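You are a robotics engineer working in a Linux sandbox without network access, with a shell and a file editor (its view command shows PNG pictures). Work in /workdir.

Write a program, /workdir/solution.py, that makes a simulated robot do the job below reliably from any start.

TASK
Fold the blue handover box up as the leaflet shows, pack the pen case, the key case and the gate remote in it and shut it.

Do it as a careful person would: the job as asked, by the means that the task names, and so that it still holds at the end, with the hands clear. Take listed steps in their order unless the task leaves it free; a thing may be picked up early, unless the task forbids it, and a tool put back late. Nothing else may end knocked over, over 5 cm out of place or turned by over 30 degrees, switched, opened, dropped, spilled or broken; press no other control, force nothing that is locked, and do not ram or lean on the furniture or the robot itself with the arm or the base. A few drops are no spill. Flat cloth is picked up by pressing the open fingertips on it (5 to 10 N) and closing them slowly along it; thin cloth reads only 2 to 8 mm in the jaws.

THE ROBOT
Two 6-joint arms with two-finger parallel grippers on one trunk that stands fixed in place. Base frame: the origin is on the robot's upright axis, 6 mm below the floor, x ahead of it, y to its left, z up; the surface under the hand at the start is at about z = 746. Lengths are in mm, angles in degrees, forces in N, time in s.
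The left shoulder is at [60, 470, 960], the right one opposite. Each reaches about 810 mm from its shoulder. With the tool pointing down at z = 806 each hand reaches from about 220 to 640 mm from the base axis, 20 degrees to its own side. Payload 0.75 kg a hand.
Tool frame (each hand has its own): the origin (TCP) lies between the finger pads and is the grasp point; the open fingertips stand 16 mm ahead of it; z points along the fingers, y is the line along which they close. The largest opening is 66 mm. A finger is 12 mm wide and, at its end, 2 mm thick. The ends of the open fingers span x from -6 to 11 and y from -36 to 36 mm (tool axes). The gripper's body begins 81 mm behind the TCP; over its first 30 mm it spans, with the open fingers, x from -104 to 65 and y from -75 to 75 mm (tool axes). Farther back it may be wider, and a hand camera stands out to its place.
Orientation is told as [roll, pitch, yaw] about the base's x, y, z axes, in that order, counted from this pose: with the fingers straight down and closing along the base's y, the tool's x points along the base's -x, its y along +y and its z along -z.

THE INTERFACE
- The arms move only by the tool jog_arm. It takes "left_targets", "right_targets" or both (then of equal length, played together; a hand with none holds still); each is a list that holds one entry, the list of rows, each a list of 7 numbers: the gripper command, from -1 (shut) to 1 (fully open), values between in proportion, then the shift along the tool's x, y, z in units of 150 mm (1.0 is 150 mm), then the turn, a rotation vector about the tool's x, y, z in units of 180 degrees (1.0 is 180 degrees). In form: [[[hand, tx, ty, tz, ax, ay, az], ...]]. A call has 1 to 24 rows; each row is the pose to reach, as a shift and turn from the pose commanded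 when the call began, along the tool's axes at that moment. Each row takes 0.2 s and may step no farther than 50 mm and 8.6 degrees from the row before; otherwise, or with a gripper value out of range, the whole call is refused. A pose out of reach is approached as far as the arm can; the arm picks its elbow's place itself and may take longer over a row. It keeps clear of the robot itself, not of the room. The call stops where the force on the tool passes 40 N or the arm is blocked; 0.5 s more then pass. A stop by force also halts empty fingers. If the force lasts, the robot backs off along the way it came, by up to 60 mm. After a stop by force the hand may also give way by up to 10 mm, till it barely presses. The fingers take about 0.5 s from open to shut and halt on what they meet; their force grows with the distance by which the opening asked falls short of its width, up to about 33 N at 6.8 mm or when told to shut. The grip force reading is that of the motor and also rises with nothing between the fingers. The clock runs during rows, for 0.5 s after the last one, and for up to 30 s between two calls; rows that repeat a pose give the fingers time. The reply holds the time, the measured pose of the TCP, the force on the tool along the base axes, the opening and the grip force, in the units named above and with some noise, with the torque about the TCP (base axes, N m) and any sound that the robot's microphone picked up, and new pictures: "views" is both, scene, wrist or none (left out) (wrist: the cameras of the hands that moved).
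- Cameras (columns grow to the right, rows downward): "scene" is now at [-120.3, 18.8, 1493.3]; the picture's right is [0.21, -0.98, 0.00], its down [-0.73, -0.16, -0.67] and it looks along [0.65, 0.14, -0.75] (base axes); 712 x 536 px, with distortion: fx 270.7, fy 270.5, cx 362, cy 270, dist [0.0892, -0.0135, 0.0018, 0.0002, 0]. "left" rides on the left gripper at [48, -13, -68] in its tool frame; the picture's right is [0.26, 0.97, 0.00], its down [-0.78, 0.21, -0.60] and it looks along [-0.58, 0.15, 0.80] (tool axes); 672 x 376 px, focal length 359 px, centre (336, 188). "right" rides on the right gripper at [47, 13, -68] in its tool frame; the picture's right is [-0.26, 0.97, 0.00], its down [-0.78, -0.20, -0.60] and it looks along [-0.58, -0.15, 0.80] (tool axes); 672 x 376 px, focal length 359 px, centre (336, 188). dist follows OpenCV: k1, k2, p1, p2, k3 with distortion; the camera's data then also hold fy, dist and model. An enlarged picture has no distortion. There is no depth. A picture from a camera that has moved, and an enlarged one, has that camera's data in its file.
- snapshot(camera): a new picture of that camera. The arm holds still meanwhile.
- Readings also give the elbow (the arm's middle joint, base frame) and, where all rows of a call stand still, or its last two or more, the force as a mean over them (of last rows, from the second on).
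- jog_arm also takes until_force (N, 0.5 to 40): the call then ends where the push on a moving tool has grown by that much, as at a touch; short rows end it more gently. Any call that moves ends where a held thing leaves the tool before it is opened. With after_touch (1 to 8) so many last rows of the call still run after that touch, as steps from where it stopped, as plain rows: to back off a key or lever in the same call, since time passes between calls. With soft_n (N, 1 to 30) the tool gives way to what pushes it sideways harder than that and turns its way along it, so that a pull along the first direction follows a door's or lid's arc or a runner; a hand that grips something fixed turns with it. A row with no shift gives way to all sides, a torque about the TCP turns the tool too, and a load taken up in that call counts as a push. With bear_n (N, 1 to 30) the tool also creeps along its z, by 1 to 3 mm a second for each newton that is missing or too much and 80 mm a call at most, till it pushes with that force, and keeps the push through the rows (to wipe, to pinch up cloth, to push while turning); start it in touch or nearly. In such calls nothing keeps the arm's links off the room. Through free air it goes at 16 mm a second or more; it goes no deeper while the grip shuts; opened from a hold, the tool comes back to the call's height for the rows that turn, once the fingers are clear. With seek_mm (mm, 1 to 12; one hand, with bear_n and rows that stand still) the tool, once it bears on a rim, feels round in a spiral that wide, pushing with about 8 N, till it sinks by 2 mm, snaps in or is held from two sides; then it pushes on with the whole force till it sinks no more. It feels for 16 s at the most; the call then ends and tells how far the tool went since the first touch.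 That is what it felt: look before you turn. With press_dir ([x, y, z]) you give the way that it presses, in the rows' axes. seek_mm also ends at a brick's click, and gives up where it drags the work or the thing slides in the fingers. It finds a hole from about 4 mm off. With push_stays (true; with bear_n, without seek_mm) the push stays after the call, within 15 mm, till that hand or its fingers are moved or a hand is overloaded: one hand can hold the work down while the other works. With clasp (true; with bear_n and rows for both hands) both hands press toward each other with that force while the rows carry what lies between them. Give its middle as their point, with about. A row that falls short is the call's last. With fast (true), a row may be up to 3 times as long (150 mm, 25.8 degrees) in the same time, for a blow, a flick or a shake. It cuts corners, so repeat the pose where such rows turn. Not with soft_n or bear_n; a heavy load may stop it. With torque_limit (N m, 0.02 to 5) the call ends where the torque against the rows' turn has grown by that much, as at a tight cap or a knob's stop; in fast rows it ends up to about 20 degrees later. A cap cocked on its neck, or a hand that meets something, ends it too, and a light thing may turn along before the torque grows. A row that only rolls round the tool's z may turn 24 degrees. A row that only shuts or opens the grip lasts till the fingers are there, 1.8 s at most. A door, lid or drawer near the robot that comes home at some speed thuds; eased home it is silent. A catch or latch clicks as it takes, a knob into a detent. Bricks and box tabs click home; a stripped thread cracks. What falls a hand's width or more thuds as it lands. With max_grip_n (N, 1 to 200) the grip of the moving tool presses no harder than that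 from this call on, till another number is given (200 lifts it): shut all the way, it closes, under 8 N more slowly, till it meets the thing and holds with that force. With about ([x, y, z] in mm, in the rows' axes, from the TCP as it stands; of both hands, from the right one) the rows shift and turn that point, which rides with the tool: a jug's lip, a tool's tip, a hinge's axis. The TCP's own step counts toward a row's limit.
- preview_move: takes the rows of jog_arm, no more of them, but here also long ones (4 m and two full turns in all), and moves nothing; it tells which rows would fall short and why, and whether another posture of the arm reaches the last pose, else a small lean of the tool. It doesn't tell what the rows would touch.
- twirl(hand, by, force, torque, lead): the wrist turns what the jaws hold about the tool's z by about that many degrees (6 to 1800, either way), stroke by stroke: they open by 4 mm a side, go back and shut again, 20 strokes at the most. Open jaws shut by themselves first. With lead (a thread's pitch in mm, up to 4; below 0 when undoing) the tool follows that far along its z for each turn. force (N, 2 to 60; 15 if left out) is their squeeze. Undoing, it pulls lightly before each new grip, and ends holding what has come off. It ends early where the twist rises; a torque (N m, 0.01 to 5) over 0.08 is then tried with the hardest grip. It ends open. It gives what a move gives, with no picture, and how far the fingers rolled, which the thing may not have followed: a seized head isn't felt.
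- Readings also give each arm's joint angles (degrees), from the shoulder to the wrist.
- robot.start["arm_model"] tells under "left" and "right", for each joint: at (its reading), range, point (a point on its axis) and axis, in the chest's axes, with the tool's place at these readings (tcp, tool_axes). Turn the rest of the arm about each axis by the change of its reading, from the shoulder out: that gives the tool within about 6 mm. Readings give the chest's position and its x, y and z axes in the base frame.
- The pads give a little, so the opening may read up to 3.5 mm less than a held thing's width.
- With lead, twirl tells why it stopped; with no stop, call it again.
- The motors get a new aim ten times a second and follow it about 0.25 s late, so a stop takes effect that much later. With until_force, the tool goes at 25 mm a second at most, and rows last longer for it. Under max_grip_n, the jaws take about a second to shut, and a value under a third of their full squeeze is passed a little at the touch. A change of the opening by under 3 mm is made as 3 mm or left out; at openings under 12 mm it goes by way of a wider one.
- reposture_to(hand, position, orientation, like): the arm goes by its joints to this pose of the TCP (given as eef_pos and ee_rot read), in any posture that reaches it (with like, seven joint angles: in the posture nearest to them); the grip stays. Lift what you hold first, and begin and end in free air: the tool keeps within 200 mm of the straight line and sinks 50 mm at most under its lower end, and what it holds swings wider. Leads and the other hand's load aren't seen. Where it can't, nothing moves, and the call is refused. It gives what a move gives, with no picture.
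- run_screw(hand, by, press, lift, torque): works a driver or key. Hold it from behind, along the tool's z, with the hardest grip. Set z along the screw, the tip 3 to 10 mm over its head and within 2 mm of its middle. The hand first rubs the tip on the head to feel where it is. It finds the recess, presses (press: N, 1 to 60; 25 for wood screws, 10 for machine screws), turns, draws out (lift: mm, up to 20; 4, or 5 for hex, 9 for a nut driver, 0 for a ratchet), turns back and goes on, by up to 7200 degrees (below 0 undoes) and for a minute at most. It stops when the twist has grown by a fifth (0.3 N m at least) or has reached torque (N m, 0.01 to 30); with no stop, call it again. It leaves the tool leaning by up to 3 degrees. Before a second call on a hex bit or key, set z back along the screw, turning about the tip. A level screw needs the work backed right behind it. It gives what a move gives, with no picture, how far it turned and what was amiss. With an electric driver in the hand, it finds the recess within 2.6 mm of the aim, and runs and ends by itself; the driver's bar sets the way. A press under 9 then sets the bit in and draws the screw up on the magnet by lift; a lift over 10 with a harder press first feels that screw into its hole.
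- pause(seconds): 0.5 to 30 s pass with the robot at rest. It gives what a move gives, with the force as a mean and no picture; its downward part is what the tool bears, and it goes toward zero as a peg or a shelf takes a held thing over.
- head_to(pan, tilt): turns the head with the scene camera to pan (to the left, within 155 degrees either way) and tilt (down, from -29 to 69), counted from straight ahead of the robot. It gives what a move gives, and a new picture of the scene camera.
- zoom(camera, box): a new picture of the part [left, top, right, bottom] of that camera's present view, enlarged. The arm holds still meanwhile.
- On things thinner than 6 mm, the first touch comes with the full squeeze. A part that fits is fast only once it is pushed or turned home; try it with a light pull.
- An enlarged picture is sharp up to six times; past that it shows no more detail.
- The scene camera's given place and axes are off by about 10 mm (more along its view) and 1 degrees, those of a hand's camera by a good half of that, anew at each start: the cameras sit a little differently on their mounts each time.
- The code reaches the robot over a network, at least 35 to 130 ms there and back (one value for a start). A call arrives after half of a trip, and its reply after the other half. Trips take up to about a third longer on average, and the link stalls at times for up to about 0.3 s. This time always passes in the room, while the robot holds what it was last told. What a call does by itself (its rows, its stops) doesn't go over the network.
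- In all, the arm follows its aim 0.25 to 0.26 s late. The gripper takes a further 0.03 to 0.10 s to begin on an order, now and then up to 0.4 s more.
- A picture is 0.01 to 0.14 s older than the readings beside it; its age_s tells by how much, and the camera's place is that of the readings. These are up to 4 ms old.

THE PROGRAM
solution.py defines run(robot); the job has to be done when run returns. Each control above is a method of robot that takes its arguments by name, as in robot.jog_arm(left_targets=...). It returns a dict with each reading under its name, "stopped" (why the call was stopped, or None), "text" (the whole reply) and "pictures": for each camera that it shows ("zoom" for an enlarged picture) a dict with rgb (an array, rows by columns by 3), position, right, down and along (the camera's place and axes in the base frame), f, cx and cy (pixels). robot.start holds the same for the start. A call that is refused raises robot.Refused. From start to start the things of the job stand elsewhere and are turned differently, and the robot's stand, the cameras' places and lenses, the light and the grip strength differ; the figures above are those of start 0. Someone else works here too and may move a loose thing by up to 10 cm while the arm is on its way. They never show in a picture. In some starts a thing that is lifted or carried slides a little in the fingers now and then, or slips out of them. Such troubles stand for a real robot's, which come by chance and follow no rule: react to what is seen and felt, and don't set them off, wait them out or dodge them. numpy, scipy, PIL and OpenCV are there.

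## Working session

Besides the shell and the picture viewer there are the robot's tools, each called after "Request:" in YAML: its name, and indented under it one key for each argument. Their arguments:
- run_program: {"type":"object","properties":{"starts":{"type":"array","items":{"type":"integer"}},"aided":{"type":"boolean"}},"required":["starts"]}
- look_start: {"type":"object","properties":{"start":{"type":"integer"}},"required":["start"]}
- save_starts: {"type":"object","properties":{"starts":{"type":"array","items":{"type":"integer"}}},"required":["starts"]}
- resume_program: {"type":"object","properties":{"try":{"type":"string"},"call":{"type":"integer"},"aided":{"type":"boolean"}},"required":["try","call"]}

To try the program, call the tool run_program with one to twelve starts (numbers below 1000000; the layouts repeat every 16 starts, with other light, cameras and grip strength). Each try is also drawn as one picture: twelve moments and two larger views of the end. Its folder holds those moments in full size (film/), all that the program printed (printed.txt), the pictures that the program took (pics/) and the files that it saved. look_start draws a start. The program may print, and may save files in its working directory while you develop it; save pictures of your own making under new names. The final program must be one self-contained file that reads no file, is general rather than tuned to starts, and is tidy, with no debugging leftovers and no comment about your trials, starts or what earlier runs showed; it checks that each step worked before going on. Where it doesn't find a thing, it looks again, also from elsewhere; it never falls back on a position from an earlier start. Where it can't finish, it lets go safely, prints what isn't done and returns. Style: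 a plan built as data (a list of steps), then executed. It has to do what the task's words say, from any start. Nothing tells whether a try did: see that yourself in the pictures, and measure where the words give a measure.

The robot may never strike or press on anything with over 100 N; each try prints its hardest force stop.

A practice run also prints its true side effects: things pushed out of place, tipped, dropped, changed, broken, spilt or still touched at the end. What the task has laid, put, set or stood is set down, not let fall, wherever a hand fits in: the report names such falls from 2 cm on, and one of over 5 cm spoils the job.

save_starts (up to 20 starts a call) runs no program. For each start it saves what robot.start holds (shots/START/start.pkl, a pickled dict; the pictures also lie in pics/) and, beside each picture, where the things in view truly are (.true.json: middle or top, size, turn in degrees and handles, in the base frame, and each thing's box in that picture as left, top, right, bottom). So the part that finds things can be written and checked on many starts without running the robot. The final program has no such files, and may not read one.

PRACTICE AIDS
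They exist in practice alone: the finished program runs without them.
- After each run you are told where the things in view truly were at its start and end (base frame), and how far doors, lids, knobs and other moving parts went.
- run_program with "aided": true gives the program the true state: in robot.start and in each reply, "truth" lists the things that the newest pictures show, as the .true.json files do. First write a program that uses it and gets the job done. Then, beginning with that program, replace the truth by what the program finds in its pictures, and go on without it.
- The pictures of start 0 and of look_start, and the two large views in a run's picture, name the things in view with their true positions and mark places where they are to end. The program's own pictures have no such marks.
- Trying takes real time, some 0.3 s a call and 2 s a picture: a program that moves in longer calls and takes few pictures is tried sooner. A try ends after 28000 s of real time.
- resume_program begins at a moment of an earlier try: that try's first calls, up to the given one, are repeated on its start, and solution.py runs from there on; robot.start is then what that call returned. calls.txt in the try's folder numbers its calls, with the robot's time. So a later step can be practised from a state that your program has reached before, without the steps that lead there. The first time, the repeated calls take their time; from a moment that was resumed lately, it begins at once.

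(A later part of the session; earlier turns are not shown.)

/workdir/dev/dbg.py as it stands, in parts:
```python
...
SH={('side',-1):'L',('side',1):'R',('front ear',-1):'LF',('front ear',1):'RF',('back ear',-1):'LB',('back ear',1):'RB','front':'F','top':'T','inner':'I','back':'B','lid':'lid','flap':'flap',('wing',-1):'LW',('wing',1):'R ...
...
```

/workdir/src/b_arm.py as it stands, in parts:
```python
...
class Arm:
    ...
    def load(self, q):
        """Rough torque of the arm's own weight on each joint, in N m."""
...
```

```bash
cd /workdir && for f in dev/dbg.py dev/exp_lift.py dev/exp_anchor.py dev/exp_front.py dev/exp_back.py dev/exp_wings.py dev/exp_close.py dev/exp_tuck.py dev/mk.sh dev/show.sh dev/off.py; do echo "#### $f"; cat $f; done
```

```text
#### dev/dbg.py
import sys,pickle,time,glob
np.set_printoptions(suppress=True,linewidth=220,precision=1)
TN={'left side':('side',-1),'right side':('side',1),'left front ear':('front ear',-1),'right front ear':('front ear',1),'left back ear':('back ear',-1),'right back ear':('back ear',1),'front wall':'front','wall top':'top','inner wall':'inner','back wall':'back','lid':'lid','lid flap':'flap','left lid wing':('wing',-1),'right lid wing':('wing',1)}
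SH={('side',-1):'L',('side',1):'R',('front ear',-1):'LF',('front ear',1):'RF',('back ear',-1):'LB',('back ear',1):'RB','front':'F','top':'T','inner':'I','back':'B','lid':'lid','flap':'flap',('wing',-1):'LW',('wing',1):'RW'}
VERBOSE=0
class Spy:
    """Development wrapper: logs extra reply text, keeps the newest truth."""
    def __init__(s,robot):
        s._r=robot;s.start=robot.start;s.Refused=robot.Refused;s.n=0;s.folds={};s.seen={};s.box=None;s.clock=0;s.things={};s._truth(robot.start)
        sys.stdout=open('log.txt','w',buffering=1)
    def _truth(s,r):
        if r.get('truth'):
            s.seen={TN[t['name'][18:]]:t['now'] for t in r['truth'] if t['name'][18:] in TN};s.folds.update(s.seen)
            s.things.update({t['name']:t for t in r['truth']});s.box=s.things.get('blue handover box')
    def __getattr__(s,k):
        def f(**kw):
            r=getattr(s._r,k)(**kw);s.n+=1;s._truth(r);s.clock=r.get('clock',s.clock)
            if k in('jog_arm','reposture_to','pause'):
                for l in r['text'].split('\n'):
                    if not l.startswith(('left_','right_','chest','head','clock','left joints','right joints','stops so far')):print('  TXT',s.n,l[:260])
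            return r
        return f
    def tr(s,all=False):
        if not s.box:return ''
        old=s.__dict__.setdefault('old',{});ks=[k for k in SH if k in s.folds and (all or abs(s.folds[k]-old.get(k,0))>.9)];old.update({k:s.folds[k] for k in ks})
        return f"box{[int(v) for v in s.box['centre']]},{s.box['yaw']:.0f},t{s.box['tilt']} "+' '.join(f"{SH[k]}{'=' if k in s.seen else '~'}{s.folds[k]:.1f}" for k in ks)
def note(cell,tag,arm=None,finger=0,pic=None):
    r=cell.robot;arm=arm or cell.left;B=inverse(cell.box.T)
    if pic and 'w' in pic: draw(cell,cell.hand_view(arm),tag)
    if pic and 's' in pic: draw(cell,cell.close_up(apply(cell.box.T,[(x,y,z) for x in(-130,130) for y in ((-140,140) if 'l' not in pic else (-100,300)) for z in (0,70 if 'h' not in pic else 200)])),tag)
    if pic and 'o' in pic:
        o=cell.left if arm is cell.right else cell.right;v=View(r.start['pictures'].get(o.side) or dict(rgb=np.zeros((2,2,3)),f=359,cx=336,cy=188),o.tool@o.mount);c=v.project(arm.tip(-finger));k=70
        draw(cell,View(r.zoom(camera=o.side,box=[int(v) for v in np.clip([c[0]-k,c[1]-k*.6,c[0]+k,c[1]+k*.6],0,[672,376]*2)])['pictures']['zoom'],v.T),tag)
    print(f'[{r.n} {r.clock:.0f}s] {tag}','tip',apply(B,arm.tip(finger)),'F',B[:3,:3]@arm.force,'w',arm.opening,arm.reply[arm.side+'_finger_force'],r.tr())
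def save(cell,tag):
    r=cell.robot;cell.robot=cell.left.robot=cell.right.robot=cell.left.partner=cell.right.partner=None
    d={k:v for k,v in cell.__dict__.items() if k not in('left','right','box')}
    pickle.dump((d,cell.left.__dict__,cell.right.__dict__,cell.box.__dict__,r.n,r.folds),open(f'state_{tag}.pkl','wb'));cell.robot=cell.left.robot=cell.right.robot=r;cell.left.partner,cell.right.partner=cell.right,cell.left
    print(f'SAVED {tag} at call {r.n}')
def load(robot,path):
    d,l,r,b,n,f=pickle.load(open('/workdir/runs/'+path,'rb'));cell=Cell.__new__(Cell);cell.__dict__.update(d)
    cell.left=Arm.__new__(Arm);cell.right=Arm.__new__(Arm);cell.box=Box.__new__(Box)
    cell.left.__dict__.update(l);cell.right.__dict__.update(r);cell.box.__dict__.update(b)
    cell.robot=cell.left.robot=cell.right.robot=robot;robot.n=n;robot.folds={**f,**robot.folds};cell.left.partner,cell.right.partner=cell.right,cell.left
    if 'left_eef_pos' in robot.start:cell.left.hear(robot.start)
    for m in(cell.left,cell.right):
        if not hasattr(m,'lead'):m.lag=LAG_GUESS.copy();m.lag_cov=np.array([np.diag(d**2) for d in LAG_DOUBT]);m.trim,m.wrench=np.zeros((2,6));m.lead=m.angles(m.command)-m.aim
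        if not hasattr(m,'astray'):m.astray=True;m.lag=LAG_GUESS.copy();m.lag_cov=np.array([np.diag(d**2) for d in LAG_DOUBT])
    return cell
def resight(cell):
    v=cell.close_up(apply(cell.box.T,EDGE_POINT));v.T=inverse(cell.box.T)@cell.head_pose
    if fit_camera(v) is None: print('resight failed');return
    T=cell.head_pose@inverse(v.T);ray=T[:3,3]-cell.head_pose[:3,3];T[:3,3]+=ray*(cell.box.T[2,3]-T[2,3])/ray[2];cell.box.T=level(T)
def bye(cell):
    for a in(cell.left,cell.right):
        if a.target[2,3]<cell.table+250: a.move(shift(Z*60)@a.target,pace=20);cell.park(a)
    cell.robot.head_to(pan=120,tilt=0)

def draw(cell,view,tag,box=None):
    import os;os.makedirs('my',exist_ok=True);r=cell.robot;box=box or cell.box
    name=f"my/{r.n:03d}_{tag.replace(' ','_')}";pickle.dump((view.picture,view.T,box.T,box.folds,r.folds,r.box,[(a.tool,a.opening,a.joints()) for a in(cell.left,cell.right)]),open(name+'.pkl','wb'))
    im=np.ascontiguousarray(view.picture['rgb'][...,::-1])
    for T,o in zip(box.frames().values(),OUTLINES):
        for a,b in zip(o,np.roll(o,-1,0)):
            n=int(norm(b-a)/5)+2
            for p in view.project(apply(T,np.c_[np.linspace(a,b,n),np.full(n,1.5)])):
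                if np.abs(p).max()<2000:cv2.circle(im,(int(p[0]*8),int(p[1]*8)),4,(0,255,255),-1,cv2.LINE_AA,3)
    cv2.imwrite(name+'.png',im)
def servo_log(a,options):
    with open('servo.pkl','ab') as f:
        q=a.joints();P,A,T=a.links(q);F=a.force;M=np.array(a.reply[a.side+'_torque'])
        pickle.dump(dict(n=a.robot.n,side=a.side,cmd=a.angles(a.command),q=q,aim=a.aim,way=a.way,load=a.load(q),tau=np.cross(A,T[:3,3]-P)@F/1000+A@M,F=F,M=M,opt=options,stopped=a.reply['stopped']),f)
def experiment(f):
    def run(robot):
        robot=Spy(robot)
        try: f(robot)
        except Exception:
            import traceback;print(traceback.format_exc()[-700:])
        robot.head_to(pan=120,tilt=0)
    return run
def true_box(things,folds):
    """Box from truth (pivots and centre), in the true base frame."""
    b=things['blue handover box'];P=[(None,vec(0,0,0),b['centre'])]
    for t in things.values():
        k=TN.get(t['name'][18:])
        if k in('front','back','top','inner','lid','flap') or k and k[0]=='side':P.append((PANELS[k][0],vec(*PANELS[k][1],0),t['pivot']))
        if k:P.append((k,vec(*(OUTLINES[NAMES.index(k)].min(0)+OUTLINES[NAMES.index(k)].max(0))/2,0),t['centre']))
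    mk=lambda x:Box(pose(spin(Z*x[3]),x[:3])).folded(folds)
    def f(x):
        F=mk(x).frames();return np.concatenate([apply(F[k or 'floor'],p)-q for k,p,q in P]+[[x[3]-b['yaw']]])
    return mk(least_squares(f,[*b['centre'],b['yaw']],loss='soft_l1',f_scale=.5).x)
def sync(cell,show=True):
    r=cell.robot;r.things={};r.snapshot(camera='scene');fixB(r);tb=true_box(r.things,r.folds)
    if not hasattr(cell,'W'):cell.W=cell.box.T@inverse(tb.T)
    T=cell.W@tb.T;T[2,3]=cell.box.T[2,3];cell.box=Box(T,tb.folds)
    if show:print(f'[{r.n}] sync',r.tr())
def seeo(cell,arm,tag,finger=0):
    draw(cell,cell.hand_view(cell.left if arm is cell.right else cell.right),tag);note(cell,tag,arm,finger)
def fti(cell,tag,arm):
    f=cell.robot.folds;F,T,I=f['front'],f['top'],f['inner'];y=-79-51.5*cos(F)-6.7*cos(F+T)-52.4*cos(F+T+I);z=51.5*sin(F)+6.7*sin(F+T)+52.4*sin(F+T+I);B=inverse(cell.box.T)
    print(f'[{cell.robot.n}] {tag} F{F} T{T} I{I} tab {y:.1f} {z:.1f} S',f['side',-1],'E',f['front ear',-1],'tip',apply(B,arm.tip(0)),B[:3,:3]@arm.force,'w',arm.opening,arm.reply[arm.side+'_finger_force'],[k for k in arm.reply if 'sound' in k or 'hear' in k])
def fixB(r):
    t=r.things.get('blue handover box lid')
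    if t and 'back' not in r.seen:
        c=spin(Z*-r.box['yaw'])@(np.array(t['centre'])-r.box['centre']);L=r.folds['lid']
        r.folds['back']=round(heading(vec(c[1]-79,c[2]))-heading(vec(51.5+74*cos(L),74*sin(L))),1)
#### dev/exp_lift.py
def pick(arm,frame,K,pitches,inners=(1,-1)):
  S=[Stance(frame,p,i) for p in pitches for i in inners]
  M=[min(arm.margin(s.pose(*k[:4])) for k in K) for s in S];print(np.array(M))
  return S[int(np.argmax(np.minimum(M,12)))]
def outer(xo,zo,r,w):return (xo+w*cos(r),zo-w*sin(r),r,w,0)
@experiment
def run(robot):
  cell=load(robot,'042_start0/state_ears.pkl');a,b=cell.left,cell.right;sync(cell)
  name=('side',-1);S=cell.box.folds[name]
  def on(h,w):return (-h*cos(S)+w/2*sin(S),h*sin(S)+w/2*cos(S),S-90,w,0)
  st=pick(a,crease_frame(cell.box,name,-10),[on(75,36),on(22,36)],(-20,))
  a.swing(st.pose(*on(70,36)[:4]),36,cell.table+100);a.settle(2)
  a.follow(st.path(on(70,36),on(22,36)));a.jaws(0,4,max_grip_n=200);note(cell,'grip',a)
  hold=inverse(cell.box.T)@a.target;goal=pose(spin(Z*-4),(420,170,cell.box.T[2,3]))
  a.move(shift(Z*2)@goal@hold,pace=10);a.settle(2);sync(cell);note(cell,'carried',a);save(cell,'k')
  low=a.target
  def arc(F,r=85):return outer(-r*cos(F),max(6,r*sin(F)),-45,66)
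  K=[outer(-122,6,-45,66),arc(0,92),arc(12,88),arc(30),arc(50),arc(70)]
  sb=pick(b,crease_frame(cell.box,'front',-55),K,(0,10,-10,20))
  b.swing(sb.pose(*K[0][:4]),66,cell.table+100);b.settle(2)
  a.move(shift(Z*30)@low,pace=5);note(cell,'lifted',a,0,'s')
  b.follow(sb.path(*K[:2]));note(cell,'under',b,-sb.inner,'s')
  b.follow(sb.path(*K[1:3]))
  a.follow([Goal(low,0,-Z*8)],pace=4);note(cell,'lowered',a,0,'s')
  for k in(2,3,4):
    b.follow(sb.path(*K[k:k+2]));note(cell,f'arc{k}',b,-sb.inner)
  b.reply=robot.pause(seconds=7);note(cell,'held',a,0,'s')
  b.follow(sb.path(arc(70),arc(45),outer(-75,40,-45,66),outer(-120,45,-45,66),outer(-170,80,-45,66)));cell.park(b)
  a.follow([Goal(low,0)]*2);a.jaws(30,3);a.move(a.target@shift(-Z*60));sync(cell);note(cell,'free',a,0,'s');save(cell,'l')
#### dev/exp_anchor.py
def pick(arm,frame,K,pitches,inners=(1,-1)):
  S=[Stance(frame,p,i) for p in pitches for i in inners]
  M=[min(arm.margin(s.pose(*k[:4])) for k in K) for s in S];print(np.array(M))
  return S[int(np.argmax(np.minimum(M,10)))]
def outer(xo,zo,r,w):return (xo+w*cos(r),zo-w*sin(r),r,w,0)
@experiment
def run(robot):
  cell=load(robot,'050_start0/state_l.pkl');a,b=cell.left,cell.right;robot.tr()
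  spot=cell.box.at(10,35,1.5);move=vec(410,80,0)-cell.box.T[:3,3]*(1,1,0)
  R=cell.box.T[:3,:3]@spin(X*-30)@spin(Z*0)@TOOL_DOWN
  print(a.margin(tool_at(spot,R)),a.margin(tool_at(spot+move,R)))
  a.swing(tool_at(spot+Z*8,R),0,cell.table+100);a.settle(2)
  T=tool_at(spot,R)
  a.follow([Goal(T,0),Goal(T,0,-Z*10)],pace=2)
  a.follow([Goal(shift(move)@T,0,-Z*10+2*unit(move))],pace=10);a.settle(3)
  a.follow([Goal(a.target,0,-Z*26-5*cell.box.T[:3,1])]*4);sync(cell);note(cell,'anchor',a);save(cell,'g')
  arm=b
  def key(B,r,rho=40):
    P=vec(5,52)+rho*vec(cos(B),-sin(B))+1.5*vec(sin(B),cos(B));return (*P,r,(P[0]+1.5)/cos(r),0)
  K=[(-100,42,-35,6,0),(-60,48,-35,10,0),(-30,66,-35,30,0),(-1,76,-35,42,0),(17,72,-35,45,0),(32,58,-35,45,0),key(10,-24),key(35,-15),key(55,-8),key(75,-3),key(88,0)]
  FF=[(2,-2),(4,-1),(5,0),(9,5),(3,12),(0,14),(0,14),(0,10),(0,6),(0,4)]
  st=pick(b,crease_frame(cell.box,'front',0),K,(0,-10,-20,-30))
  arm.swing(st.pose(*K[0][:4]),K[0][3],cell.table+100);arm.settle(1.5)
  for i,(k0,k1) in enumerate(zip(K,K[1:])):
    G=[Goal(g.T,g.opening,st.frame[:3,0]*FF[i][0]-Z*FF[i][1],st.inner) for g in st.path(k0,k1)]
    arm.follow(G);note(cell,f'k{np.round(k1[:4])}',arm,st.inner,'s' if i in(2,4,9) else None)
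    if i==2:save(cell,'h')
  arm.jaws(0,4);note(cell,'clamp',arm,1);save(cell,'f')
  arm.reply=robot.pause(seconds=5)
  arm.jaws(25,4);note(cell,'open',arm,1);print(robot.tr(1))
#### dev/exp_front.py
def pick(arm,frame,K,pitches,inners=(1,-1)):
  S=[Stance(frame,p,i) for p in pitches for i in inners]
  M=[min(arm.margin(s.pose(*k[:4])) for k in K) for s in S];print(np.array(M))
  return S[int(np.argmax(np.minimum(M,10)))]
@experiment
def run(robot):
  cell=load(robot,'051_start0/state_g.pkl');a,b=cell.left,cell.right;robot.tr()
  arm=b
  K0=[(-88,78,-45,45,0),(-62,50,-45,35,0),(-52,33,-45,18,0),(-55,26,-38,0,0),(-58,8,-20,0,0),(-48,26,-30,20,0),(-42,22,-35,14,0),(-44,18,-35,0,0),(-47,6,-18,0,0),(-47,1,-5,0,0),(-47,1,3,0,0)]
  st=pick(b,crease_frame(cell.box,'front',-5),K0,(-20,-30,-38))
  arm.swing(st.pose(*K0[0][:4]),K0[0][3],cell.table+100);arm.settle(1.5)
  for i,(k0,k1) in enumerate(zip(K0,K0[1:])):
    arm.follow(st.path(k0,k1),max_grip_n=200)
    if i in(3,9):arm.hold(1 if i==3 else 9)
    if i>2:note(cell,f'k{np.round(k1[:4])}',arm,st.inner)
  arm.follow(st.path(K0[-1],(-45,3,-15,8,0),(-42,20,-20,22,0),(-50,80,-25,36,0),(-95,85,-35,10,0)),max_grip_n=200);sync(cell);save(cell,'h')
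  def key(B,r,rho=40):
    P=vec(4,53)+rho*vec(cos(B),-sin(B))+1.5*vec(sin(B),cos(B));return (*P,r,(P[0]+2.5)/cos(r),0)
  K=[(-90,46,-35,10,0),(-66,46,-35,20,0),(-50,56,-35,40,0),(-32,62,-38,55,0),(-6,63,-42,62,0),(13,63,-42,62,0),(13,63,-42,45,0),(37,68,-42,55,0),(42,52,-28,51,0),key(20,-20),key(35,-15),key(55,-8),key(75,-3),key(88,0)]
  FF=[(0,0),(3,0),(3,2),(4,3),(4,4),(4,3),(5,1),(2,12),(0,18),(0,14),(0,10),(0,6),(0,4)]
  S=[Stance(crease_frame(cell.box,'front',-20),p,i,(p-p0)/45) for p in(-15,-25,-35) for p0 in(10,0) for i in(1,-1)]
  M=[min(arm.margin(g.T) for g in s.path(*K)[::3]) for s in S];print(np.array(M));st=S[int(np.argmax(np.minimum(M,8)))]
  arm.swing(st.pose(*K[0][:4]),K[0][3],cell.table+100);arm.settle(1.5)
  for i,(k0,k1) in enumerate(zip(K,K[1:])):
    G=[Goal(g.T,g.opening,st.frame[:3,0]*FF[i][0]-Z*FF[i][1],st.inner) for g in st.path(k0,k1)]
    ok=arm.follow(G);note(cell,f'k{np.round(k1[:4])}',arm,st.inner)
    if not ok:return
  arm.jaws(0,4);note(cell,'clamp',arm,1);save(cell,'f')
  arm.hold(3)
  arm.jaws(25,4);note(cell,'open',arm,1);print(robot.tr(1));save(cell,'o')
#### dev/exp_back.py
def pick(arm,frame,K,pitches,inners=(1,-1)):
  S=[Stance(frame,p,i) for p in pitches for i in inners]
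  M=[min(arm.margin(g.T) for g in s.path(*K)[::3]) for s in S];print(np.array(M))
  return S[int(np.argmax(np.minimum(M,8)))]
def outer(xo,zo,r,w):return (xo+w*cos(r),zo-w*sin(r),r,w,0)
@experiment
def run(robot):
  cell=load(robot,'068_start0/state_s.pkl');a,b=cell.left,cell.right;robot.tr();cell.park(a)
  K=[(7.5+10,62,0,28,0),(7.5+10,14,0,28,0)]
  sb=pick(b,crease_frame(cell.box,'front',-10),K,(-25,-35),(1,))
  b.swing(sb.pose(*K[0][:4]),28,cell.table+90);b.settle(2);b.follow(sb.path(*K));b.jaws(0,4,max_grip_n=200)
  hold=inverse(cell.box.T)@b.target;low=pose(spin(Z*-3),(412,92,cell.box.T[2,3]))@hold
  b.follow([Goal(shift(Z*8)@b.target,0),Goal(shift(Z*8)@low,0),Goal(low,0)]);b.settle(2);sync(cell);save(cell,'t')
  def arc(F,r=222):return outer(-r*cos(F),max(6,r*sin(F)),-45,66)
  def on(F,r,roll,w,p=0):return (-r*cos(F)+w/2*sin(F),r*sin(F)+w/2*cos(F),roll,w,p)
  K=[outer(-256,6,-45,66),arc(0,225),arc(5),*[arc(F) for F in range(20,91,10)]]
  K2=[K[-1],arc(75),arc(60),on(48,220,-42,50),on(42,197,-48,24),on(42,197,-48,0),on(30,197,-35,0),on(15,196,-20,0),on(0,195,0,0,5),on(0,195,0,0,12),on(0,195,46,0,10)]
  sa=pick(a,crease_frame(cell.box,'back',0),K+K2,(0,10,-10,20,-20))
  a.swing(sa.pose(*K[0][:4]),66,cell.table+100);a.settle(2)
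  b.move(shift(Z*20)@about(b.tip(),cell.box.T[:3,0],2)@low,pace=5,turn=1);note(cell,'lifted',b)
  a.follow(sa.path(*K[:3]));note(cell,'under',a,-sa.inner)
  b.follow([Goal(low,0,-Z*8)],pace=4,turn=1);note(cell,'lowered',b)
  for k in(2,5,8):
    a.follow(sa.path(*K[k:k+4])[::2]);note(cell,f'arc{k}',a,-sa.inner)
    if robot.folds['lid']>20:return
  save(cell,'u')
  for i,(k0,k1) in enumerate(zip(K2,K2[1:])):
    a.follow(sa.path(k0,k1),max_grip_n=200)
    if i>0:note(cell,f'k{np.round(k1[:4])}',a,sa.inner)
  a.hold(12);note(cell,'held',a,sa.inner,'sl')
  a.follow(sa.path(K2[-1],(-195,0,0,5,3),(-195,0,-3,23,0),(-188,12,-3,27,0),(-175,110,-3,40,0)));sync(cell);save(cell,'v')
#### dev/exp_wings.py
def pick(arm,frame,K,pitches,inners=(1,-1)):
  S=[Stance(frame,p,i) for p in pitches for i in inners]
  M=[min(arm.margin(g.T) for g in s.path(*K)[::3]) for s in S];print(np.array(M))
  return S[int(np.argmax(np.minimum(M,8)))]
def outer(xo,zo,r,w):return (xo+w*cos(r),zo-w*sin(r),r,w,0)
@experiment
def run(robot):
  cell=load(robot,'080_start0/state_u.pkl');a,b=cell.left,cell.right;sync(cell)
  for s in(-1,1):
    name=('wing',s);Lf=cell.box.frames()['lid']
    def grip(th,i,back=0,lam=20):
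      d=vec(s*cos(th),0,sin(th));m=vec(-s*sin(th),0,cos(th))
      return Lf@tool_at(vec(s*WING_X,240,0)+30*d,tool_axes(-Y*cos(lam)-d*sin(lam),m*i))@shift(-Z*back)
    M=[min(a.margin(grip(t,i)) for t in range(0,136,15)) for i in(1,-1)];print(M);i=(1,-1)[int(np.argmax(M))]
    a.swing(grip(0,i,60),36,cell.table+230);a.move(grip(0,i),36);a.settle(2);a.jaws(0,4,max_grip_n=200);note(cell,'grip',a,0,'shl')
    for t0 in(0,45,90):
      a.follow([Goal(grip(t,i),0) for t in range(t0+5,t0+46,5)],turn=5.5);note(cell,f'w{t0+45}',a)
    a.hold(8);note(cell,'held',a,0,'shl')
    a.follow([Goal(grip(t,i),0) for t in range(130,74,-5)],turn=5.5);a.jaws(26,3);a.move(grip(75,i,95),26);sync(cell);save(cell,f'v{s}')
    Lf=cell.box.frames()['lid']
    def sq(x,w,i,back=0,lam=15):
      return Lf@tool_at(vec(s*(WING_X-x),240,w/2-1.5),tool_axes(-Y*cos(lam)-s*X*sin(lam),Z*i))@shift(-Z*back)
    M=[min(a.margin(sq(x,36,i)) for x in(-35,35)) for i in(1,-1)];print(M);i=(1,-1)[int(np.argmax(M))]
    a.swing(sq(-38,32,i,60),38,cell.table+230);a.move(sq(-38,32,i),38);a.settle(2)
    for x in(-10,10,36):a.move(sq(x,34,i),38,pace=4);note(cell,f'sq{x}',a)
    a.follow([Goal(sq(36,w,i),w) for w in(34,30,26,22,22)]);a.hold(8);note(cell,'squeezed',a,0,'shl')
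    a.follow([Goal(sq(36,w,i),w+4) for w in(30,40,54,54)]);a.move(sq(20,54,i,95),58);sync(cell);save(cell,f'w{s}')
#### dev/exp_close.py
@experiment
def run(robot):
  cell=load(robot,'075_start0/state_w2.pkl');a,b=cell.left,cell.right;robot.tr()
  cell.park(a)
  K=[(7.5+10,62,0,28,0),(7.5+10,14,0,28,0)]
  sb=pick(b,crease_frame(cell.box,'front',-10),K,(-25,-35,-45),(1,))
  b.swing(sb.pose(*K[0][:4]),28,cell.table+90);b.settle(2);b.follow(sb.path(*K));b.jaws(0,4,max_grip_n=200)
  hold=inverse(cell.box.T)@b.target;low=pose(spin(Z*-3),(410,90,cell.box.T[2,3]))@hold
  b.follow([Goal(shift(Z*8)@b.target,0),Goal(shift(Z*8)@low,0),Goal(low,0)]);b.settle(2);sync(cell);save(cell,'x')
  def arc(F,r=180):return outer(-r*cos(F)-1.5*sin(F),max(6,r*sin(F)-1.5),-45,66)
  K=[outer(-232,6,-45,66),arc(0,183),arc(5),*[arc(F) for F in range(20,101,10)]]
  sa=pick(a,crease_frame(cell.box,'back',0),K,(0,10,-10,20,-20))
  a.swing(sa.pose(*K[0][:4]),66,cell.table+100);a.settle(2)
  b.move(shift(Z*16)@about(b.tip(),cell.box.T[:3,0],2)@low,pace=5,turn=1)
  a.follow(sa.path(*K[:3]))
  b.follow([Goal(low,0,-Z*8)],pace=4,turn=1)
  a.follow(sa.path(*K[2:])[::2]);a.hold(8);note(cell,'up',a,-sa.inner)
  a.follow(sa.path(*K[:4:-1])[::2]);a.move(a.target@shift(-Z*70))
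  b.follow([Goal(b.tool,0)]*2);b.jaws(28,3);b.move(b.target@shift(-Z*70));sync(cell);print(robot.tr(1));save(cell,'y')
  K=[(4,66,-38,0,0),(4,58,-38,0,0),(4,53,-38,0,0),(4,53,-38,0,14)]
  sb=pick(b,crease_frame(cell.box,'front',-10),K,(-15,-25,-35,-45),(1,))
  b.move(sb.pose(*K[0][:4]),0);b.settle(1);b.follow(sb.path(*K));note(cell,'stop',b)
  def arc(F,r=175):return (-r*cos(F),r*sin(F),-45,0,0)
  def lid(L,r=124,roll=-45,w=0,p=0):return (r*sin(L)-1.5*cos(L),50+r*cos(L)+1.5*sin(L),roll,w,p)
  a.move(sa.pose(*arc(28,240)[:4]),0)
  a.follow(sa.path(arc(28,240),*[arc(F) for F in range(28,90,10)],*[lid(L) for L in range(0,41,10)],lid(50,115,-35),lid(60,90,-22),lid(66,52,-15))[::2]);note(cell,'66',a,sa.inner,'sh')
  a.follow(sa.path(lid(66,52,-15),lid(66,52,-15,66),lid(68,52,-36,66)));a.settle(1.5);note(cell,'V',a,sa.inner,'sh');save(cell,'z')
  b.follow([Goal(b.tool,0,-Z*8),Goal(b.tool,0)]);b.follow(sb.path((4,54,-38,0,0),(0,58,-42,0,0),(-30,60,-45,0,0),(-30,80,-45,0,0)));b.settle(1.5);note(cell,'ready',b,0,'sh');save(cell,'z1')
  for x in(-30,-5,8):
    x1={-30:-5,-5:8,8:18}[x];b.follow([Goal(g.T,0,sb.frame[:3,0]*(0 if x<-9 else 5)) for g in sb.path((x,80,-45,0,0),(x1,80,-45,0,0))]);note(cell,f'push{x1}',b,0,'s')
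  save(cell,'z2')
#### dev/exp_tuck.py
@experiment
def run(robot):
  cell=load(robot,'078_start0/state_z.pkl');a,b=cell.left,cell.right;robot.tr();sync(cell)
  sa=Stance(crease_frame(cell.box,'back',0),0,-1);Fr=crease_frame(cell.box,'front',0)
  def lid(L,r=124,roll=-45,w=0,p=0):return (r*sin(L)-1.5*cos(L),50+r*cos(L)+1.5*sin(L),roll,w,p)
  b.move(b.target@shift(-Z*60));note(cell,'gone',a,sa.inner)
  a.move(sa.pose(*lid(66,52,-28,66)[:4]),66,pace=2,turn=1);a.settle(1.5);note(cell,'V',a,sa.inner,'sh')
  Rs=[Fr[:3,:3]@spin(Y*r)@spin(X*p)@tool_axes(-Z,X)@spin(Z*y) for r in(-45,-50) for p in(0,-15,-30,15) for y in(0,30,-30,180)]
  M=[min(b.margin(tool_at(apply(Fr,(x,0,z)),R)) for x,z in((-35,80),(18,80),(14,56))) for R in Rs];print(np.array(M));R=Rs[int(np.argmax(np.minimum(M,8)))]
  P=lambda x,z:tool_at(apply(Fr,(x,0,z)),R)
  b.swing(P(-35,86),0,cell.table+110);b.settle(1.5);note(cell,'ready',b,0,'sh');save(cell,'z1')
  for x,z,f in((-10,86,2),(5,83,5),(18,80,7)):
    b.follow([Goal(P(x,z),0,Fr[:3,0]*f)]*2,pace=4);note(cell,f'push{x}',b,0,'s')
  save(cell,'z2')
  if robot.folds['flap']<97:return
  for L,z in((70,72),(74,64),(78,58)):
    b.follow([Goal(P(16,z),0,Fr[:3,0]*7)]*2,pace=4);a.move(sa.pose(*lid(L,52,-28+(L-66)*.8,66)[:4]),66,pace=2,turn=1);note(cell,f'down{L}',b,0,'s')
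  b.follow([Goal(P(5,60),0),Goal(P(-30,70),0)],pace=4);note(cell,'free',a,sa.inner)
  a.follow(sa.path(lid(78,52,-18,66),lid(90,52,-8,66),lid(90,52,-8,66,20)));print(a.reply.get('heard',''));a.hold(8);note(cell,'held',a,sa.inner,'s');save(cell,'z3')
  a.move(shift(Z*100+Y*30)@a.target,pace=3);a.hold(3);note(cell,'off',a,sa.inner,'sh');a.hold(20);sync(cell);print(robot.tr(1))
#### dev/mk.sh
#!/bin/bash
# dev/mk.sh < experiment  : solution.py = src + dbg + experiment
cd /workdir; cat > dev/exp.py; cat src/*.py dev/dbg.py dev/exp.py > solution.py; python3 -m py_compile solution.py
#### dev/show.sh
#!/bin/bash
# dev/show.sh [cols width sedrange] : log + montage of last run's pictures -> pics/m.png
cd /workdir; D=${D:-$(ls -d runs/* | tail -1)}; echo $D; cut -c1-230 $D/log.txt | tail -${N:-60}
[ -n "$1" ] && [ -d $D/my ] && python3 dev/mont.py pics/m.png $1 $2 $(ls $D/my/*.png | tail -$3)
true
#### dev/off.py
# offline helpers: exec(open('/workdir/dev/off.py').read())
import glob,pickle,json,types,sys,time
exec(''.join(open(f).read() for f in sorted(glob.glob('/workdir/src/*.py')))+open('/workdir/dev/dbg.py').read())
def fake(n):
    r=types.SimpleNamespace(start=pickle.load(open(f'/workdir/shots/{n}/start.pkl','rb')),n=0,folds={});return r
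def truth(n):
    d={}
    for f in glob.glob(f'/workdir/shots/{n}/pics/*.true.json'):
        j=json.load(open(f))
        for t in (j if isinstance(j,list) else j['things']):d[t['name']]=t
    return d
```

View /workdir/pics/maps_s.png

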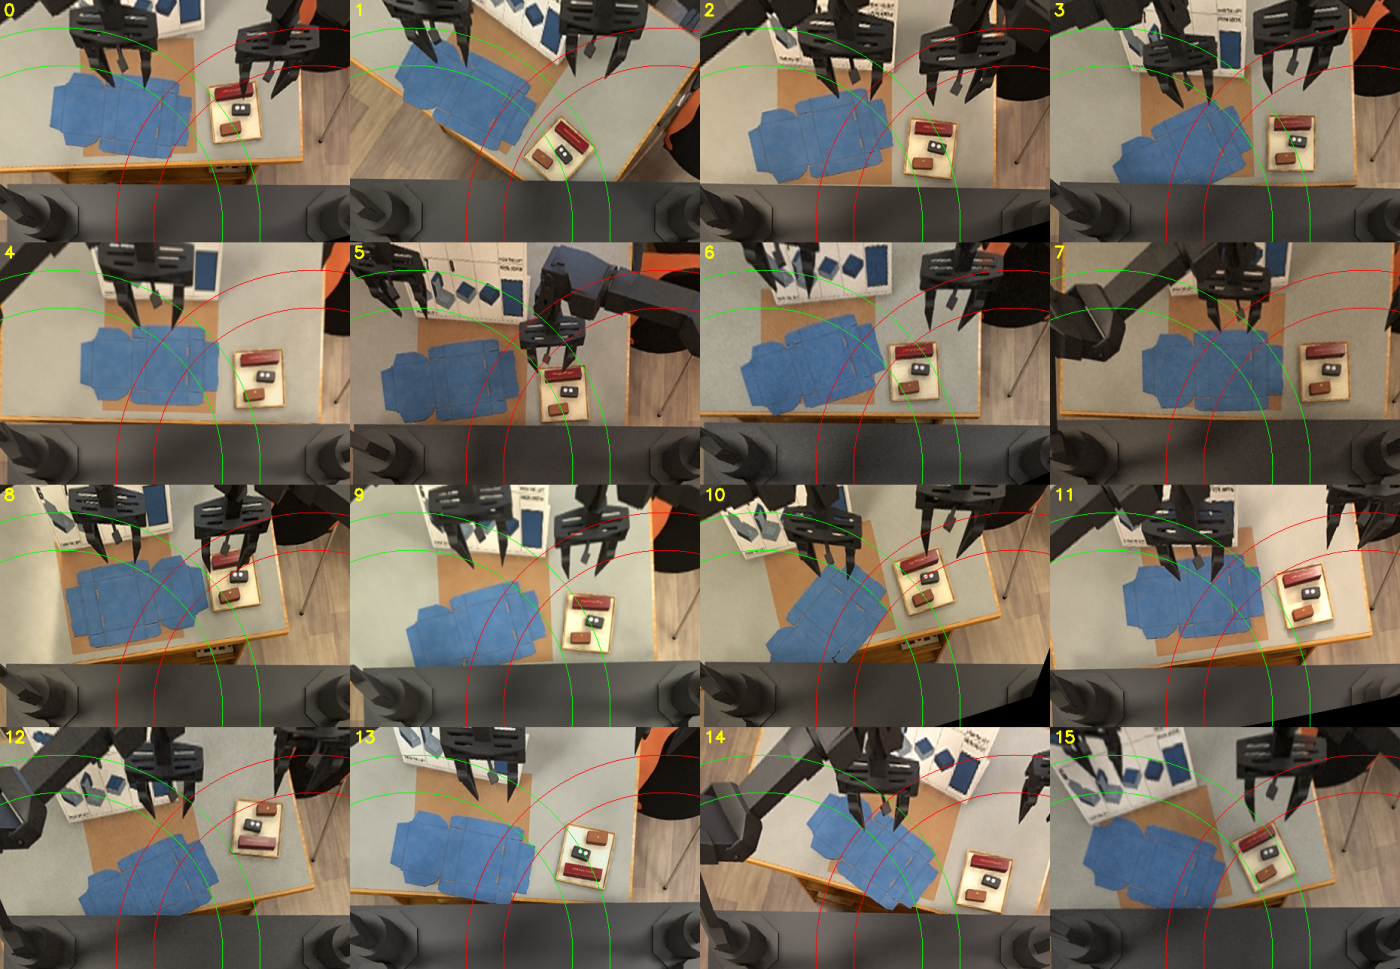

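View /workdir/start0/pics/000_scene.png

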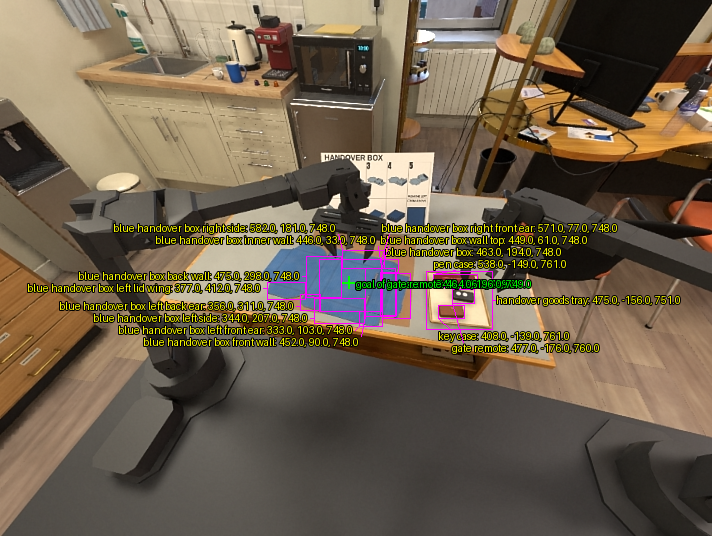

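```bash
cd /workdir && python3 - <<'E'
exec(open('/workdir/dev/off.py').read())
fs=sorted(glob.glob('runs/*/my/*.pkl'));k=0
for f in fs:
    d=pickle.load(open(f,'rb'))
    if d[1][2,3]>1400 and int(f[5:8])>=40:
        k+=1
        if k%3==0:print(f[5:8],f[19:],d[0]['rgb'].shape,round(d[0]['f']),' '.join(f"{SH[n]}{v:.0f}" for n,v in d[4].items() if abs(v)>2),d[5]['tilt'])
print(k,d[5],d[0].keys())
E
```

```text
040 163_sides.pkl (539, 712, 3) 1207 L74 R79 0
042 214_done.pkl (539, 712, 3) 1494 L75 LB77 R78 0
042 282_done.pkl (539, 712, 3) 1510 LF81 L79 LB77 RF80 R76 RB81 0
043 337_over_43.1.pkl (539, 712, 3) 1464 LF80 L79 T10 LB76 I112 RF80 R76 RB80 0
043 353_c.pkl (539, 712, 3) 1464 LF80 L79 LB76 I53 RF80 R76 RB80 0
044 396_d.pkl (539, 712, 3) 1422 LF81 L77 F48 LB76 I83 RF81 R76 RB80 0
046 424_turned.pkl (539, 712, 3) 1422 LF81 L78 F52 T10 LB76 I90 RF81 R78 RB80 0
046 442_k[19._19.__5._20.].pkl (539, 712, 3) 1422 LF96 L90 F59 T14 LB76 I107 RF95 R90 RB80 0
047 436_k[_33.__60._-35.__42.].pkl (539, 712, 3) 1334 LF106 L79 F93 T10 LB76 I80 RF106 R79 RB80 0
047 446_k[10._16.__0._12.].pkl (539, 712, 3) 1334 LF91 L83 F91 T14 LB76 I110 RF94 R82 RB80 0
049 455_above.pkl (539, 712, 3) 1334 LF90 L88 F90 T60 LB76 I119 RF99 R88 RB80 1
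050 304_under.pkl (539, 712, 3) 1425 LF81 L71 LB77 RF80 R76 RB81 8
050 322_free.pkl (539, 712, 3) 1411 LF81 L79 F33 LB77 RF81 R76 RB81 0
051 349_k[_8._12.__0.__9.].pkl (539, 712, 3) 1372 LF168 L67 F90 T145 LB77 RF168 R67 RB81 0
052 354_k[_29__52_-32__50].pkl (539, 712, 3) 1372 LF122 L91 F84 T91 LB77 I8 RF130 R92 RB81 0
054 358_k[_37__67_-35__50].pkl (539, 712, 3) 1384 LF113 L77 F94 T31 LB77 I30 RF111 R76 RB81 0
066 420_lifted.pkl (539, 712, 3) 1218 LF90 L90 F90 T93 LB77 I88 RF90 R90 RB80 5
070 536_over_45.3.pkl (539, 712, 3) 1528 LF90 L89 F89 T91 LB86 I88 B4 RF90 R89 flap73 RB86 RW134 4
070 632_over_45.6.pkl (539, 712, 3) 1508 LF90 L89 F89 T91 LB85 I88 B4 RF90 R89 LW134 flap73 RB86 RW79 4
072 694_lid30.pkl (539, 712, 3) 1094 LF90 L89 F90 T91 LB90 I90 B90 RF90 R89 LW91 flap103 lid27 RB86 RW91 1
072 709_lid90.pkl (539, 712, 3) 1094 LF90 L89 F89 T89 LB90 I90 B90 RF90 R89 LW82 flap128 lid10 RB90 RW91 0
073 704_30.pkl (539, 712, 3) 1050 LF90 L89 F89 T89 LB90 I90 B83 RF90 R89 LW91 flap104 lid39 RB89 RW91 0
073 712_lid80.pkl (539, 712, 3) 1050 LF90 L89 F89 T89 LB90 I90 B90 RF90 R89 LW91 flap103 lid80 RB90 RW91 0
073 721_off.pkl (539, 712, 3) 1050 LF90 L90 F90 T90 LB89 I90 B81 RF90 R90 LW91 flap103 lid60 RB89 RW90 0
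076 718_lid72.pkl (539, 712, 3) 1360 LF90 L89 F90 T89 LB90 I90 B90 RF90 R89 LW92 flap95 lid71 RB90 RW90 0
076 726_lid90.pkl (539, 712, 3) 1360 LF91 L90 F91 T94 LB90 I86 B90 RF90 R90 LW92 flap89 lid72 RB90 RW90 0
077 714_lid67.pkl (539, 712, 3) 1360 LF90 L89 F89 T90 LB90 I90 B90 RF90 R89 LW92 flap88 lid66 RB90 RW90 0
077 727_lid84.pkl (539, 712, 3) 1360 LF90 L89 F89 T91 LB90 I88 B90 RF90 R89 LW91 flap92 lid86 RB90 RW89 0
077 736_off.pkl (539, 712, 3) 1072 LF90 L90 F90 T91 LB90 I88 B86 RF90 R90 LW91 flap94 lid79 RB90 RW89 0
079 719_V.pkl (539, 712, 3) 1086 LF90 L89 F89 T89 LB90 I90 B90 RF90 R89 LW92 flap60 lid66 RB90 RW90 0
079 727_push5.pkl (539, 712, 3) 1384 LF90 L89 F89 T89 LB90 I90 B89 RF90 R89 LW92 flap94 lid68 RB90 RW90 0
079 735_down74.pkl (539, 712, 3) 1384 LF90 L89 F89 T89 LB89 I90 B87 RF90 R89 LW91 flap92 lid84 RB89 RW90 0
079 746_off.pkl (539, 712, 3) 1086 LF90 L89 F89 T89 LB90 I90 B88 RF90 R90 LW91 flap85 lid95 RB90 RW90 0
080 506_squeezed.pkl (539, 712, 3) 1050 LF90 L90 F90 T92 LB86 I88 B35 RF90 R90 RB86 0
080 540_squeezed.pkl (539, 712, 3) 1050 LF90 L90 F90 T92 LB86 I88 B35 RF90 R90 RB86 0
081 504_squeezed.pkl (539, 712, 3) 1050 LF90 L89 F90 T92 LB86 I88 B42 RF90 R89 LW152 RB86 1
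108 {'name': 'blue handover box', 'centre': [418.0, 103.0, 749.0], 'size': [188.0, 158.0, 3.0], 'yaw': -5.0, 'tilt': 1, 'foot_top_z': [746.0, 751.0]} dict_keys(['position', 'right', 'down', 'along', 'f', 'cx', 'cy', 'age_s', 'rgb'])
```

```bash
cd /workdir && python3 - <<'E'
exec(open('/workdir/dev/off.py').read())
ims=[]
for f in ['040_start0/my/163_sides','042_start0/my/282_done','050_start0/my/322_free','081_start0/my/504_squeezed']:
    d=pickle.load(open(f'runs/{f}.pkl','rb'));ims.append(d[0]['rgb'][...,::-1])
cv2.imwrite('pics/m.png',np.vstack([np.hstack(ims[:2]),np.hstack(ims[2:])]))
E
```

```text
(no output)
```

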